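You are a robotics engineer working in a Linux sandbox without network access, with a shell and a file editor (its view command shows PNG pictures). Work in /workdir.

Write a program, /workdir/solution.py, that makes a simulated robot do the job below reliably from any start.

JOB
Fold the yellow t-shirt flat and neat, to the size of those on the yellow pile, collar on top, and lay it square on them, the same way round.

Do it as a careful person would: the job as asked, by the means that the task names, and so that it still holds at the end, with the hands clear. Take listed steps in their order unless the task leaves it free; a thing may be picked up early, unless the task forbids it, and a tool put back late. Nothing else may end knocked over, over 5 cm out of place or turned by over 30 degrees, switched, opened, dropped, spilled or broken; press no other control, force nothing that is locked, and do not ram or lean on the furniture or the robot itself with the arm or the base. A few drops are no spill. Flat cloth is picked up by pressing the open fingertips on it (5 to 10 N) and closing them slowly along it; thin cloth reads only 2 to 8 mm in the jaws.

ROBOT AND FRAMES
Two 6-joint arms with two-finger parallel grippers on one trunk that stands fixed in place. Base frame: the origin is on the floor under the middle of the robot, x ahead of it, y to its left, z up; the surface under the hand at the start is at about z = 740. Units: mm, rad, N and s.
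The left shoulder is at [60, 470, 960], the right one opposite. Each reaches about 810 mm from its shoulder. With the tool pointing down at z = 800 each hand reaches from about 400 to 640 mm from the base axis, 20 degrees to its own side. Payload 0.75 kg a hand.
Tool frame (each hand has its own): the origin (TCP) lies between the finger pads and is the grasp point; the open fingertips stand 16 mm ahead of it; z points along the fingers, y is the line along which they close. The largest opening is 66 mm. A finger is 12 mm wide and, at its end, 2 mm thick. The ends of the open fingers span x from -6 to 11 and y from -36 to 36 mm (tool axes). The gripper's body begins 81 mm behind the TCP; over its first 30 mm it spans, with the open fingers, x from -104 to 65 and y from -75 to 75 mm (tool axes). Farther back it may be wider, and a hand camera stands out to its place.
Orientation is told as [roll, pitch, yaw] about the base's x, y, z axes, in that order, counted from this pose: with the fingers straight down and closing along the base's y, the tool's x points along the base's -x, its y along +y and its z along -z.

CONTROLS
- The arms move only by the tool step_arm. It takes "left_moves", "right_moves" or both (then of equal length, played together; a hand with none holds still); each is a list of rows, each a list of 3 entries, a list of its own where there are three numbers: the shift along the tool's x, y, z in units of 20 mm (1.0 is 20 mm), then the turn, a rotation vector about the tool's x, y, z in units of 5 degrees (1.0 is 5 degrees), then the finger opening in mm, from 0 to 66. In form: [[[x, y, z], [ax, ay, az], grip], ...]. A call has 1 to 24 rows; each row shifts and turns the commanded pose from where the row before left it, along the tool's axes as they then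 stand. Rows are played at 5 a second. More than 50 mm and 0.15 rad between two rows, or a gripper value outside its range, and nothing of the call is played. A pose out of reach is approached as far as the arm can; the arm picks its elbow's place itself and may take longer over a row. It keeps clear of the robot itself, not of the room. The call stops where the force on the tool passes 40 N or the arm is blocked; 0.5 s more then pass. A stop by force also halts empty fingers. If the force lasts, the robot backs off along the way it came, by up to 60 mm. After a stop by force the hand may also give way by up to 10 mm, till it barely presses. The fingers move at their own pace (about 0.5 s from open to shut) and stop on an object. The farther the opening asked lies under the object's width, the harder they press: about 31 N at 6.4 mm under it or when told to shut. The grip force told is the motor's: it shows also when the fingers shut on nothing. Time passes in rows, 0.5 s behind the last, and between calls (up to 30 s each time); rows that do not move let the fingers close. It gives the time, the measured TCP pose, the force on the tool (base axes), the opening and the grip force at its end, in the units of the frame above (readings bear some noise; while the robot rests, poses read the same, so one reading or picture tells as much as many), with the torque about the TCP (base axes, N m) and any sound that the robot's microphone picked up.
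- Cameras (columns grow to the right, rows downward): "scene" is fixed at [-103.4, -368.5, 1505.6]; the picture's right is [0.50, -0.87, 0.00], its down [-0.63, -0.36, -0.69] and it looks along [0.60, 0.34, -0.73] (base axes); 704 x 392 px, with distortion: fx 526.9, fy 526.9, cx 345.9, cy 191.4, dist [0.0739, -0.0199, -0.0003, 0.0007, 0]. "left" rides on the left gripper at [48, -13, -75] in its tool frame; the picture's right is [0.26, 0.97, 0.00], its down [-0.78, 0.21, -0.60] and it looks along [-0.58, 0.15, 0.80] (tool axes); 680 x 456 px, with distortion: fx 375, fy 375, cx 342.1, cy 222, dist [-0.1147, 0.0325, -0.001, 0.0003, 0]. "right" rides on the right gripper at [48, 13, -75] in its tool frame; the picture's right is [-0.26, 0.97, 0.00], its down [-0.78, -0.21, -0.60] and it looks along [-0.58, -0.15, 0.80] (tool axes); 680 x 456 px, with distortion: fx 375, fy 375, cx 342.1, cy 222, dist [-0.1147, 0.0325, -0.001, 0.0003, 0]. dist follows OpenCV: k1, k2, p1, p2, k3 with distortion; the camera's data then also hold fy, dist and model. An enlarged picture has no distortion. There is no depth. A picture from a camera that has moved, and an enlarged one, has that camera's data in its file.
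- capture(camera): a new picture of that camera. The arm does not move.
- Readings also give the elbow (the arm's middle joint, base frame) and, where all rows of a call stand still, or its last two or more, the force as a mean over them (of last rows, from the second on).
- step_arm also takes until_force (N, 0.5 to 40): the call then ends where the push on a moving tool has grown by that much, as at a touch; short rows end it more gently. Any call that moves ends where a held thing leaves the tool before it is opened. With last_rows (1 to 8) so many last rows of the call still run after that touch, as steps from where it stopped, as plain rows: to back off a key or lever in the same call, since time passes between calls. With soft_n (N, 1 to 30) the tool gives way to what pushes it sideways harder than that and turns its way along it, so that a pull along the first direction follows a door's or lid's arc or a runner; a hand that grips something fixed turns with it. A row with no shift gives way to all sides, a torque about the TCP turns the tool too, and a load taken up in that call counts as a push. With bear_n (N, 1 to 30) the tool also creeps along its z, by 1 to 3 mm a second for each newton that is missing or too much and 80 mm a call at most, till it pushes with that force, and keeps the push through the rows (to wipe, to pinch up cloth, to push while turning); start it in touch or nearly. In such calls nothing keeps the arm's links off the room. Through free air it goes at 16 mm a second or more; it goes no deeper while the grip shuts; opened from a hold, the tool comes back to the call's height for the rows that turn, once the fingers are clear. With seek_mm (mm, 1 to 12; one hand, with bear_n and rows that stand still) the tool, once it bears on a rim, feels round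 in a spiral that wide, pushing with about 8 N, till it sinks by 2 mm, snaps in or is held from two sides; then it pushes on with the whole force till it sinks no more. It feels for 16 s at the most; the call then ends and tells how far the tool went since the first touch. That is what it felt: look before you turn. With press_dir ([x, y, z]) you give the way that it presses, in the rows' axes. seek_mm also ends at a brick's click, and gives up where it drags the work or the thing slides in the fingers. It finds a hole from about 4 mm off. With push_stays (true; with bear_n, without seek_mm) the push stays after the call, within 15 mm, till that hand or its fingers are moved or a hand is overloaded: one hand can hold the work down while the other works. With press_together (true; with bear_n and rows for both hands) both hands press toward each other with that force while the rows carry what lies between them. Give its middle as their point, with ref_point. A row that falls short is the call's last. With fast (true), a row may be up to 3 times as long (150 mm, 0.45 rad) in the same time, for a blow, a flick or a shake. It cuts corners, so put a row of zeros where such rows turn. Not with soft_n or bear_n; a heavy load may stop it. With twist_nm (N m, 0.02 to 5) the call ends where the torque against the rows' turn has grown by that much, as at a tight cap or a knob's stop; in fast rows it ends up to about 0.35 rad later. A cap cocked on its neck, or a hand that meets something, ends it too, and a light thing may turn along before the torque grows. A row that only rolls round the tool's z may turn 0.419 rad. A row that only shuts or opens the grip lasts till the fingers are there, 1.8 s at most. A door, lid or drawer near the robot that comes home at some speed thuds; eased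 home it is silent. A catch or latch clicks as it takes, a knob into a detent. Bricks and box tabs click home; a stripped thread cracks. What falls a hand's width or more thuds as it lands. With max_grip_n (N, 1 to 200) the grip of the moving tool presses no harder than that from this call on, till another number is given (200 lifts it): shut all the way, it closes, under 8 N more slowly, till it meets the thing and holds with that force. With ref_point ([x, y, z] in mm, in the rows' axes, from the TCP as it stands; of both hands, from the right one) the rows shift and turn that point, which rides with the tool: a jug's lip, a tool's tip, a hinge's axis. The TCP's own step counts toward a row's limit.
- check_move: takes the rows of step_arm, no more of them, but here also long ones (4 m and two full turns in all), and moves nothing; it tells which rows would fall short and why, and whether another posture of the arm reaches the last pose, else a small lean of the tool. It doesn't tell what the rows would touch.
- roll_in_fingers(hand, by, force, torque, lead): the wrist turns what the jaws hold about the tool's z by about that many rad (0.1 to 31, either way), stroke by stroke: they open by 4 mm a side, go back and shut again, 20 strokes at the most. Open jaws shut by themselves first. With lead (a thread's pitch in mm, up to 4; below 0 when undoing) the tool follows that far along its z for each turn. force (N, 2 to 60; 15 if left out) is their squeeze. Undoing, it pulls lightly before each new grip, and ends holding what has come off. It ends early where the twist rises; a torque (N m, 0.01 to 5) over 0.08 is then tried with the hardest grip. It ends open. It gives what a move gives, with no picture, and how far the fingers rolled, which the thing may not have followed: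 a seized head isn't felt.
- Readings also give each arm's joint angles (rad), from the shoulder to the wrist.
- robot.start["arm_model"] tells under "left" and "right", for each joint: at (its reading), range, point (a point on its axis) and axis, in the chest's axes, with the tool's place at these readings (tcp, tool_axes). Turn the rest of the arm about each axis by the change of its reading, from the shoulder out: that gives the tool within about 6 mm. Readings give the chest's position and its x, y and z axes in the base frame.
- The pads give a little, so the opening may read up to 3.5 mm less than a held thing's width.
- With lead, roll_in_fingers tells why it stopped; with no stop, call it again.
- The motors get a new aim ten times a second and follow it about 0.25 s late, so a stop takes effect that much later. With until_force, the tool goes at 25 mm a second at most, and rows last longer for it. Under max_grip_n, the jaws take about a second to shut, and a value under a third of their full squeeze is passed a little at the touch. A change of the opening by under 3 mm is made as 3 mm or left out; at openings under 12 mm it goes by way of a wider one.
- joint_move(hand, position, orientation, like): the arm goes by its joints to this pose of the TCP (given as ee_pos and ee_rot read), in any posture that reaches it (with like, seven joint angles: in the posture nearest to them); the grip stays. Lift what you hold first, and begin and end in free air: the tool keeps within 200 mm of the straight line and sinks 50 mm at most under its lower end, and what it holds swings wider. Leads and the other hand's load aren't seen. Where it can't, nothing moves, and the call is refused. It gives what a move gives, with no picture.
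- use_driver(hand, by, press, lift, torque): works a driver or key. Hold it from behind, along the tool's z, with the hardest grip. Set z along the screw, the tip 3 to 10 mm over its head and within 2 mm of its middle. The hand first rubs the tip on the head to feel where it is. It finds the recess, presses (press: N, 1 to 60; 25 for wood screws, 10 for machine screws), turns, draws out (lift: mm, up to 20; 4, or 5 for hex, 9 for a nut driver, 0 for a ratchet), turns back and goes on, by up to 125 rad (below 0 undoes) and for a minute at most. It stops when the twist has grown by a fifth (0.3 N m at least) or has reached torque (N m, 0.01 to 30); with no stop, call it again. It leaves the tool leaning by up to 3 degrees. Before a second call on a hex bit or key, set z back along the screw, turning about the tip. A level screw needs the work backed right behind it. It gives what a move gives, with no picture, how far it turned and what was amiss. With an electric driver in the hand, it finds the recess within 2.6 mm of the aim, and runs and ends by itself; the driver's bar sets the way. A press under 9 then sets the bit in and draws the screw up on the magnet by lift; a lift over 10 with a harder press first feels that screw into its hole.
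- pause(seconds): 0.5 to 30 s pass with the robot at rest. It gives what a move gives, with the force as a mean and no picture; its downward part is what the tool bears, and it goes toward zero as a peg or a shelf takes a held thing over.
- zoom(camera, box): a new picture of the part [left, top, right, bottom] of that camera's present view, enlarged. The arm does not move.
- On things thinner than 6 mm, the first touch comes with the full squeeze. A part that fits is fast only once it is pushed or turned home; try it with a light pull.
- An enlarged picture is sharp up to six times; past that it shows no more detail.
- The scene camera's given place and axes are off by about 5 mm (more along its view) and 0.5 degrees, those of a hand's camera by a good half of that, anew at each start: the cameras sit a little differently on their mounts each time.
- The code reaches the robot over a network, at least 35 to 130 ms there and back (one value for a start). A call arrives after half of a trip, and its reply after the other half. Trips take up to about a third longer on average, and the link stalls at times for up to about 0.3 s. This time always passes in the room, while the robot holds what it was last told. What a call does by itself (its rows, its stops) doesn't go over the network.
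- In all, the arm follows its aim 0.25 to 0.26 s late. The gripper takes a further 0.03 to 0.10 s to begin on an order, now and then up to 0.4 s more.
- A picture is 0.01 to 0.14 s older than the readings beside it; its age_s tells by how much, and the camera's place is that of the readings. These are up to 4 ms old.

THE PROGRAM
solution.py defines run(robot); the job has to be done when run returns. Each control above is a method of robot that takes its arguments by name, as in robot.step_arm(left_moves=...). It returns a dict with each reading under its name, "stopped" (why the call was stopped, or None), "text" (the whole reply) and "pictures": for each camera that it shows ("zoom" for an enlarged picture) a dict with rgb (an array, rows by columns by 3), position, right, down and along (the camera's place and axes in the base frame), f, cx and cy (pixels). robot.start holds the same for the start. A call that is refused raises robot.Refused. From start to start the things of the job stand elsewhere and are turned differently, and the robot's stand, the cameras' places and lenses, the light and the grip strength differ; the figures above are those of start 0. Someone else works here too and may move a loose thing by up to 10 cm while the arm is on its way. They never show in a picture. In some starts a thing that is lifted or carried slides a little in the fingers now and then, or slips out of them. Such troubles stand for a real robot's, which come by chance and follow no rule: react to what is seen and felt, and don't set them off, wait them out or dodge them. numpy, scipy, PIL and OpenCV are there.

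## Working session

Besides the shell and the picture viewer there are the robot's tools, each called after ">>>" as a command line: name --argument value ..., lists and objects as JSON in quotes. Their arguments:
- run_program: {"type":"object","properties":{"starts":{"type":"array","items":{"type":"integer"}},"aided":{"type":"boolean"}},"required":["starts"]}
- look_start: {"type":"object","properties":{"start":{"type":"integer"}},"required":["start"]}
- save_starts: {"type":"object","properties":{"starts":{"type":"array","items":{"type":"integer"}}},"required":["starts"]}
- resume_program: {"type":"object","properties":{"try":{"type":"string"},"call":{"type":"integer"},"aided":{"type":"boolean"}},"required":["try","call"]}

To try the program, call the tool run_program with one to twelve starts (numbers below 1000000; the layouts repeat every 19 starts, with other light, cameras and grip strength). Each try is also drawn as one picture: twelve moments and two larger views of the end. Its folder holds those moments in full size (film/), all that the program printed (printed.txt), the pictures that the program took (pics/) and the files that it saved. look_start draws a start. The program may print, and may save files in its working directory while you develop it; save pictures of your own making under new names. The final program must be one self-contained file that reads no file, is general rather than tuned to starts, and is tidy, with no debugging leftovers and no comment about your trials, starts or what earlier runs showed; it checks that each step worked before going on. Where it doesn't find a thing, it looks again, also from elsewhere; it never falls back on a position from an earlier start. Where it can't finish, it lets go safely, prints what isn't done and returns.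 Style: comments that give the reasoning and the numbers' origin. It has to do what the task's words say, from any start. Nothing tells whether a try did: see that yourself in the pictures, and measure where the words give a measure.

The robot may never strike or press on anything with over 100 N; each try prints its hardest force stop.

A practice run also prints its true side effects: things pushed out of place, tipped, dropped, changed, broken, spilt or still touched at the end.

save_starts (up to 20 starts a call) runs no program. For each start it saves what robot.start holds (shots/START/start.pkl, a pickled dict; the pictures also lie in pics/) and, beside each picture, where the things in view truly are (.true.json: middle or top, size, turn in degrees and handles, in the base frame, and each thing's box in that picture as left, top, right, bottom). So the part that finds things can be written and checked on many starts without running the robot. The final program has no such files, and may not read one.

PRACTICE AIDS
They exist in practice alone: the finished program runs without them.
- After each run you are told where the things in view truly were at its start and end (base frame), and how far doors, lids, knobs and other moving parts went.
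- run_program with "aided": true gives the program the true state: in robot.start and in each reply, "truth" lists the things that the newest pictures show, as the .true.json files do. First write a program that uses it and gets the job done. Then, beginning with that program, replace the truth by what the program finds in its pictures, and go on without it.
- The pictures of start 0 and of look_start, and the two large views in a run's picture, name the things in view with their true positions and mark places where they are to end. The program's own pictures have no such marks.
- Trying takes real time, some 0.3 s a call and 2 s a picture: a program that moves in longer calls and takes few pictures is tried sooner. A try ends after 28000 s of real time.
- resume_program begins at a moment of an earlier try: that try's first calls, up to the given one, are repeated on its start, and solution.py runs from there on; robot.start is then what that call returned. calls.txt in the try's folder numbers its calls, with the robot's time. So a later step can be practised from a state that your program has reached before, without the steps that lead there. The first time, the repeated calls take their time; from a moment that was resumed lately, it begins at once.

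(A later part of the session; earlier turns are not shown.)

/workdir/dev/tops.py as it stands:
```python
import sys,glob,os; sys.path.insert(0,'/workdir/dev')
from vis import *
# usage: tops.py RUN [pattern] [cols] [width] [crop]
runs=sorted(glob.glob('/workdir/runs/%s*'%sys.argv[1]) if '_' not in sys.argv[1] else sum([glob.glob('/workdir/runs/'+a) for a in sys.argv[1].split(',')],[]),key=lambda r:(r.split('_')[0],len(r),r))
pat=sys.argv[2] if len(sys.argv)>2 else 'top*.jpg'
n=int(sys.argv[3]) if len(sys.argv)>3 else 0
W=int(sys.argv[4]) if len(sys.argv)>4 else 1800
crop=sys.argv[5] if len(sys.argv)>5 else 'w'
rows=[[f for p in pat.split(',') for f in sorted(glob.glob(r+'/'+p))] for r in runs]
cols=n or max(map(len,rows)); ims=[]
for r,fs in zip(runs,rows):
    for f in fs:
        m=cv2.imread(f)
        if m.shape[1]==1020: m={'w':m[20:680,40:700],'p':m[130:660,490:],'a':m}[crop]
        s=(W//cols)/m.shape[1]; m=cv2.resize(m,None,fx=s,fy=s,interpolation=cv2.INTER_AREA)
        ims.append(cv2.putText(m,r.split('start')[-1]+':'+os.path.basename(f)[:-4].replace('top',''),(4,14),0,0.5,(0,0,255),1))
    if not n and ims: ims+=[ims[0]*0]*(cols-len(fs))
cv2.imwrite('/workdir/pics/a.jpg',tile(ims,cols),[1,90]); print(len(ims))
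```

View /workdir/pics/a.jpg

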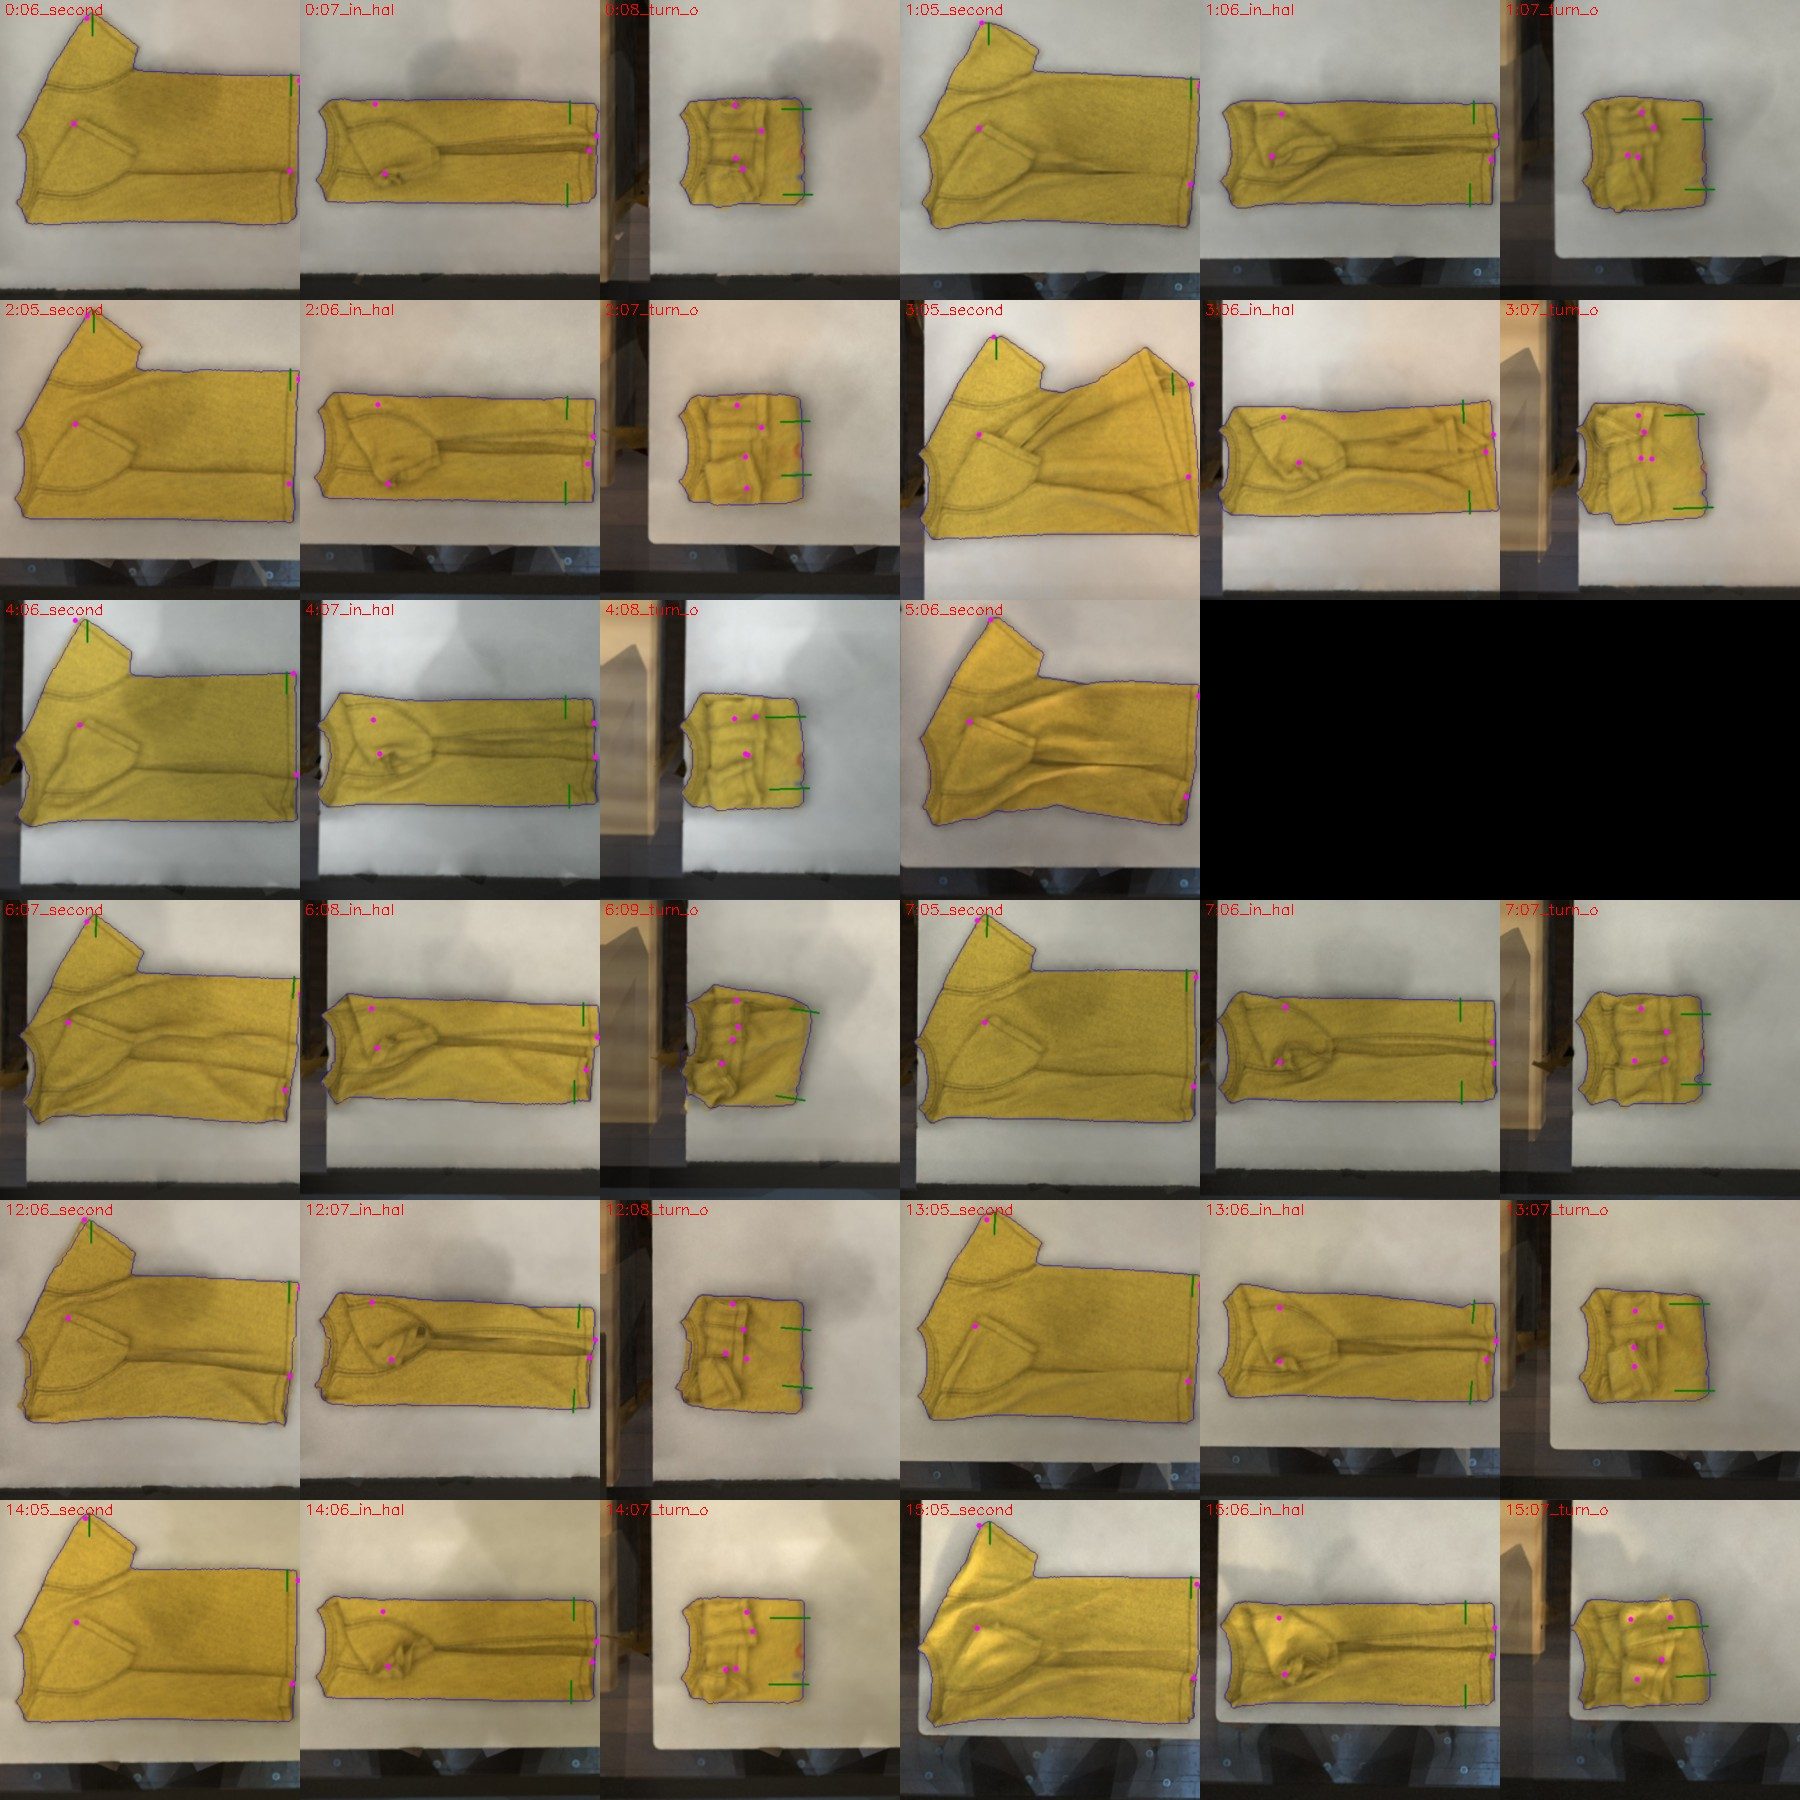

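```bash
cd /workdir && python3 dev/crops.py 024 'turn_o,tow_on:0,pile:0' 300 380 2; for s in 0 1 2 3 4 7 12 13 14 15; do grep -h -E 'VAR|LOOK.*(turn_o|tow_on)' runs/024_start$s/log.txt | head -3 | cut -c1-120; done
```

```text
VAR 0 {'d': 16, 'inset': 10, 'opening': 46, 'glide': 95, 'side_h': (395, 335), 'lax': 30}
LOOK 8 turn_o area 0.22 print 0.02 H [ 5.6 28.2 35.1 38.4 45.6] call 177
LOOK 9 tow_on area 0.28 print 0.99 H [16.4 23.1 27.7 32.5 36. ] call 206
VAR 1 {'d': 30, 'inset': 10, 'opening': 46, 'glide': 95, 'side_h': (395, 335), 'lax': 30}
LOOK 7 turn_o area 0.23 print 0.00 H [ 5.1 24.4 30.4 34.9 43.1] call 174
LOOK 8 tow_on area 0.26 print 0.94 H [10.3 21.9 27.1 33.  38.4] call 201
VAR 2 {'d': 44, 'inset': 10, 'opening': 46, 'glide': 95, 'side_h': (395, 335), 'lax': 30}
LOOK 7 turn_o area 0.23 print 0.02 H [ 4.4 27.4 34.1 39.  44.1] call 163
LOOK 8 tow_on area 0.29 print 0.95 H [ 8.5 21.7 26.2 31.  35.5] call 192
VAR 3 {'d': 16, 'inset': 22, 'opening': 62, 'glide': 95, 'side_h': (395, 335), 'lax': 30}
LOOK 7 turn_o area 0.25 print 0.01 H [ 8.6 25.3 33.2 41.8 49.2] call 163
LOOK 8 tow_on area 0.29 print 0.84 H [10.1 20.5 28.9 37.9 45.2] call 190
VAR 4 {'d': 30, 'inset': 22, 'opening': 62, 'glide': 95, 'side_h': (395, 335), 'lax': 30}
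LOOK 8 turn_o area 0.23 print 0.02 H [ 0.3 25.1 30.2 34.8 42.9] call 194
LOOK 9 tow_on area 0.28 print 0.93 H [ 3.6 14.1 21.9 29.  37.1] call 223
VAR 7 {'d': 30, 'inset': 10, 'opening': 46, 'glide': 95, 'side_h': (395, 335), 'lax': 30}
LOOK 7 turn_o area 0.23 print 0.02 H [ 2.5 17.2 33.  38.5 46.8] call 169
LOOK 8 tow_on area 0.35 print 0.93 H [11.4 15.  22.9 29.1 40.7] call 194
VAR 12 {'d': 44, 'inset': 10, 'opening': 46, 'glide': 95, 'side_h': (395, 335), 'lax': 30}
LOOK 8 turn_o area 0.24 print 0.00 H [ 0.2 19.9 27.2 34.3 40.3] call 198
LOOK 9 tow_on area 0.32 print 1.01 H [ 1.1 12.9 18.5 24.  31.2] call 225
VAR 13 {'d': 16, 'inset': 22, 'opening': 62, 'glide': 95, 'side_h': (395, 335), 'lax': 30}
LOOK 7 turn_o area 0.24 print 0.00 H [ 6.2 25.6 33.9 38.3 46.5] call 163
LOOK 8 tow_on area 0.28 print 0.86 H [13.  26.8 30.2 32.4 35.9] call 191
VAR 14 {'d': 30, 'inset': 22, 'opening': 62, 'glide': 95, 'side_h': (395, 335), 'lax': 30}
LOOK 7 turn_o area 0.22 print 0.02 H [ 8.2 29.3 33.5 37.4 45.6] call 167
LOOK 8 tow_on area 0.28 print 0.84 H [11.3 20.7 25.4 29.1 36.5] call 194
VAR 15 {'d': 44, 'inset': 22, 'opening': 62, 'glide': 95, 'side_h': (395, 335), 'lax': 30}
LOOK 7 turn_o area 0.24 print 0.00 H [ 6.7 18.7 33.8 43.6 52.4] call 165
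LOOK 8 tow_on area 0.24 print 0.86 H [13.3 23.3 31.2 37.2 41.4] call 190
```

View /workdir/pics/a.jpg

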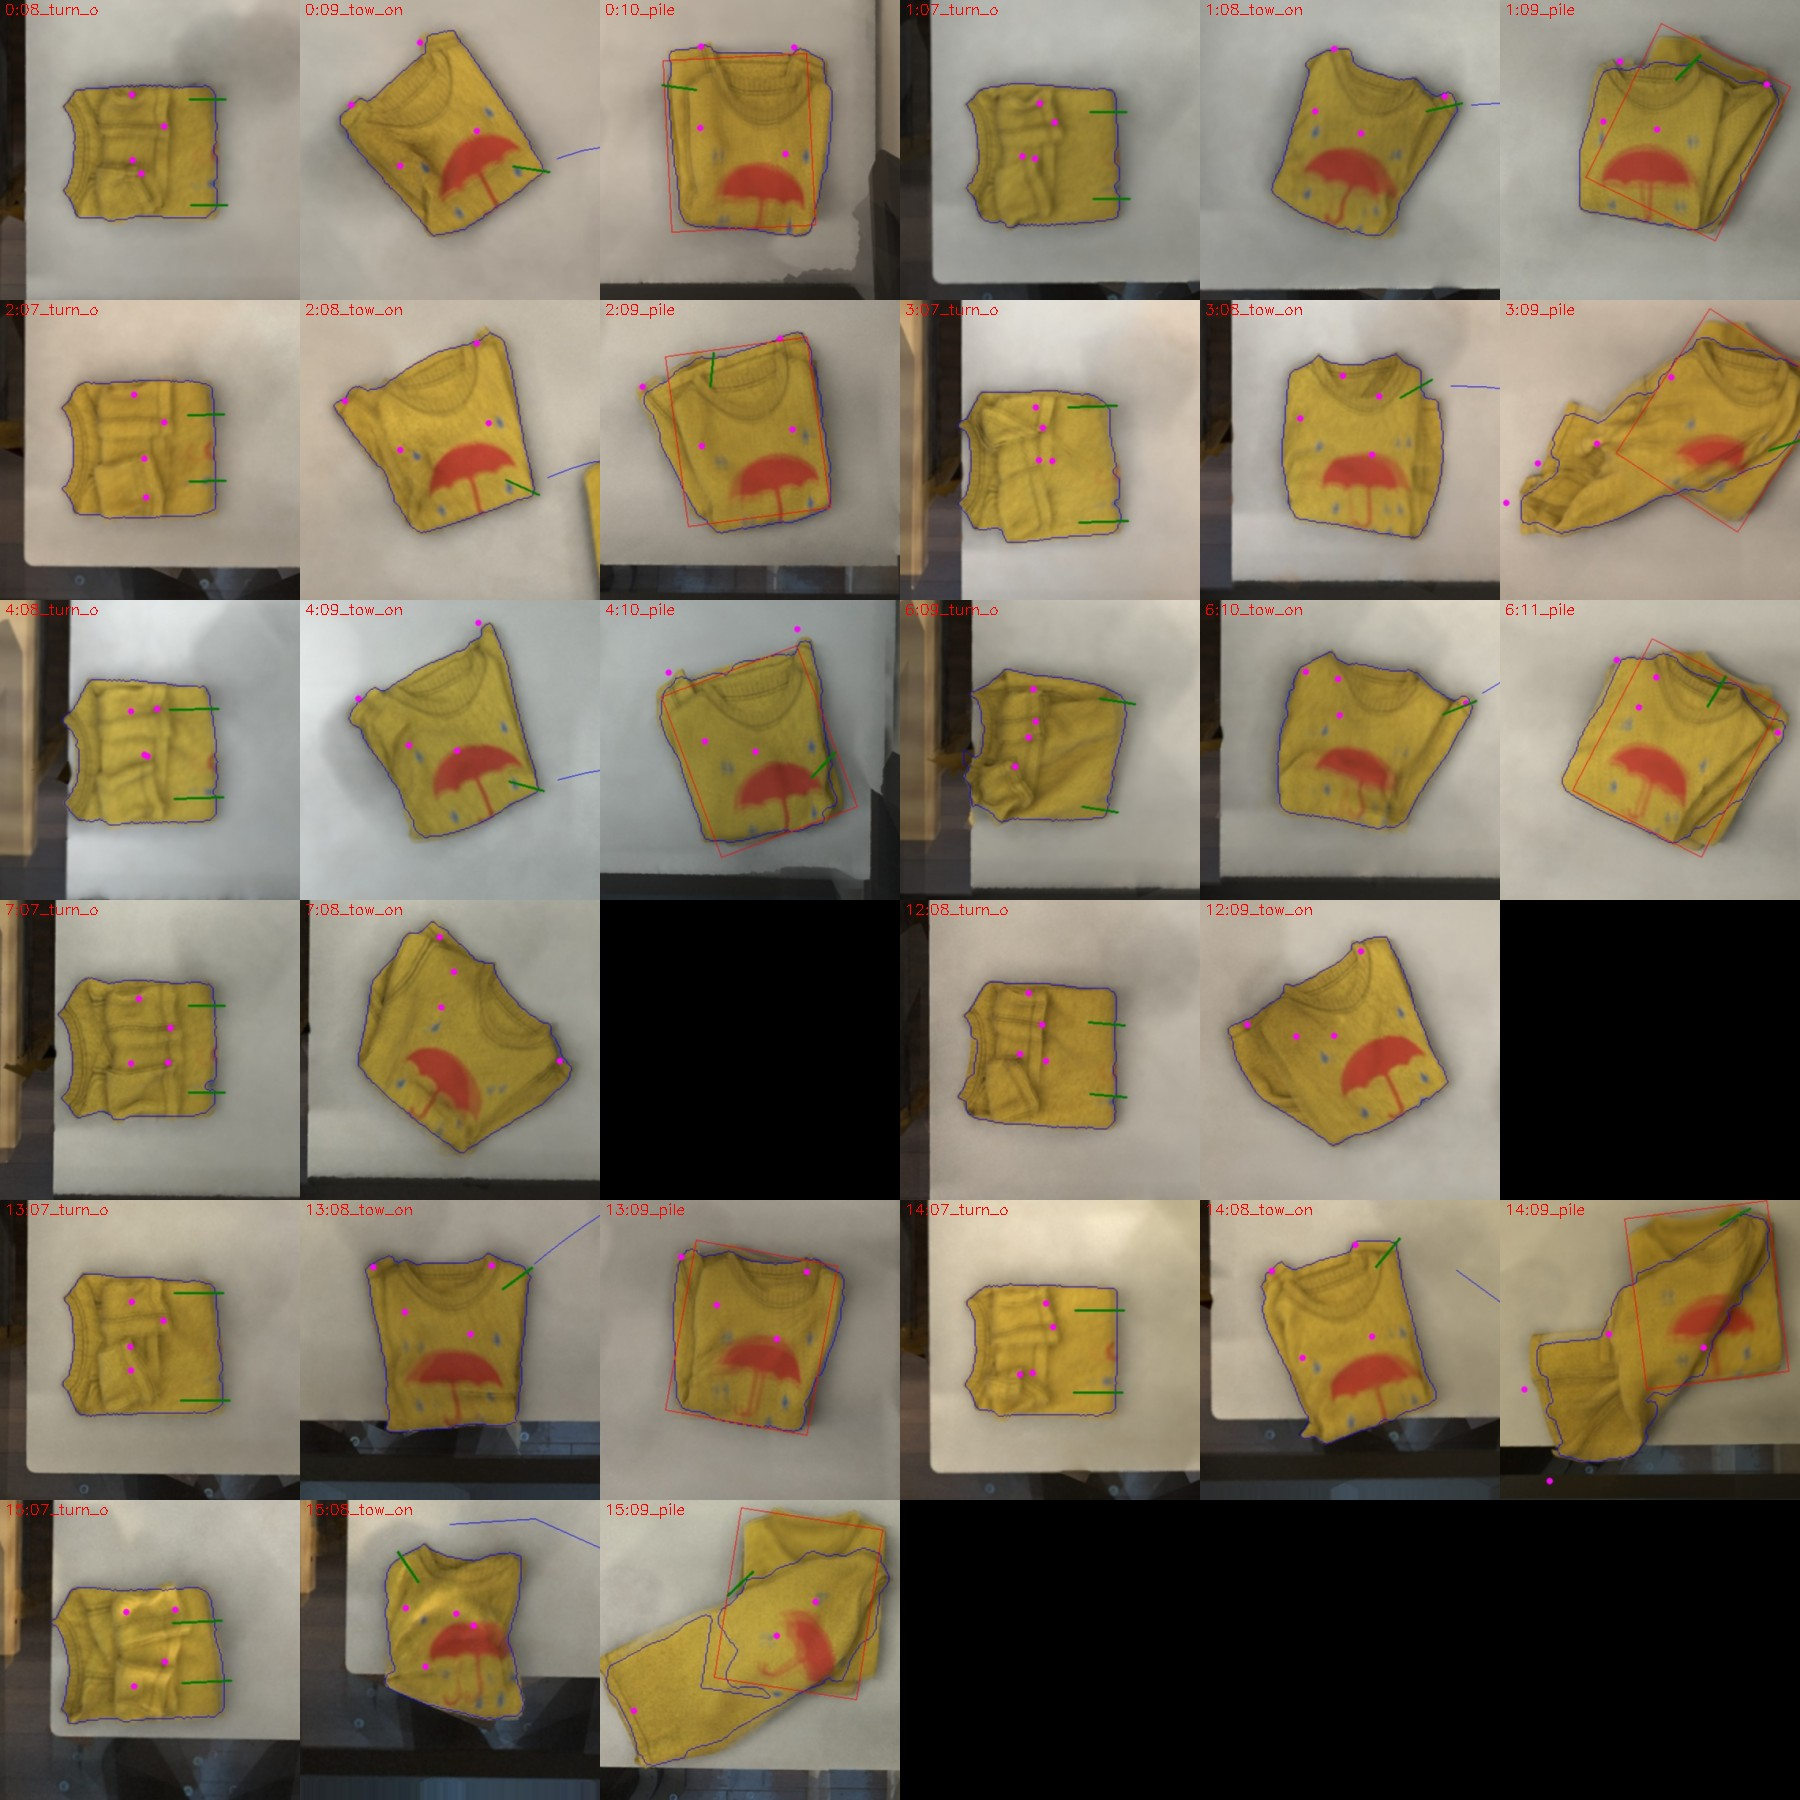

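```bash
cd /workdir && for r in 025 026 027 028 029 030; do echo "== $r"; d=$(ls -d runs/$r*); awk '/^def run\(robot\)/{c++} c>=1' $d/solution.py | grep -E 'way|at\(|VAR.up|Grab' | cut -c1-230 | tail -5; grep -h -E 'LOOK' $d/log.txt | cut -c1-100; done; python3 dev/tops.py '025_*,026_*,027_*,028_*,029_*,030_*' 'top02*.jpg,rel02.jpg' 4 1800; ls runs/030_start2 | tr '\n' ' '
```

```text
== 025
LOOK 1 in_hal area 0.48 print 0.00 H [ 6.7  9.4 12.9 17.7 25. ] call 7 middle [361.7 -26.6]
LOOK 2 take area 0.21 print 0.56 H [21.5 26.8 33.6 40.  48.9] call 36 middle [365.6 -76.2]
== 026
    VAR.update(d=16,inset=14,opening=40,diag=1,H=225,t=15,drag=125,short=20,peak=170,wring=1.0,sides=[(-1,1)])
LOOK 1 in_hal area 0.48 print 0.00 H [ 6.6  9.5 12.8 17.6 24.7] call 7 middle [361.6 -26.6]
LOOK 2 take area 0.30 print 0.67 H [ 3.7 17.7 23.1 29.2 47.8] call 38 middle [357.7 -49.5]
== 027
    VAR.update(d=16,inset=16,opening=44,diag=1,H=80,t=20,drag=30,short=60,peak=75,wring=1.0,sides=[(-1,1)])
LOOK 1 in_hal area 0.48 print 0.00 H [ 6.7  9.5 12.9 17.7 24.3] call 7 middle [361.6 -26.6]
LOOK 2 take area 0.24 print 0.83 H [11.1 24.8 28.4 36.1 57.6] call 33 middle [ 358.3 -121.3]
== 028
    VAR.update(d=16,inset=14,opening=40,diag=1,H=90,t=25,drag=42,short=75,peak=80,wring=1.0,rel=100,taut=-3,sides=[(-1,1)])
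LOOK 1 in_hal area 0.48 print 0.00 H [ 6.6  9.5 12.9 17.7 24.7] call 7 middle [361.7 -26.6]
LOOK 2 take area 0.23 print 0.91 H [20.6 24.8 28.8 34.6 57.7] call 36 middle [ 360.7 -100.7]
== 029
    VAR.update(d=16,inset=14,opening=40,diag=1,H=100,t=25,drag=55,short=45,peak=80,wring=2.7,rel=35,taut=-8,sides=[(-1,1)])
LOOK 1 in_hal area 0.48 print 0.00 H [ 6.6  9.5 12.9 17.7 24.7] call 7 middle [361.7 -26.6]
LOOK 2 take area 0.25 print 0.72 H [12.4 23.8 29.3 34.6 44.3] call 41 middle [354.1 -69. ]
== 030
    VAR.update(d=16,inset=14,opening=40,diag=1,H=100,t=25,drag=55,short=15,peak=80,wring=2.3,rel=30,taut=5,sides=[(-1,1)])
LOOK 1 in_hal area 0.48 print 0.00 H [ 6.6  9.5 12.9 17.7 24.7] call 7 middle [361.7 -26.6]
LOOK 2 take area 0.26 print 0.85 H [18.1 23.3 26.2 29.  34.2] call 42 middle [351.1 -81.7]
12
calls.txt film film.png log.txt pics printed.txt rel01.jpg rel02.jpg snap01.jpg snap02.jpg snap03.jpg snap04.jpg snap05.jpg snap06.jpg snap07.jpg snap08.jpg snap09.jpg snap10.jpg solution.py state.pkl top01_in_hal.jpg top02_take.jpg views01.pkl views02.pkl 
```

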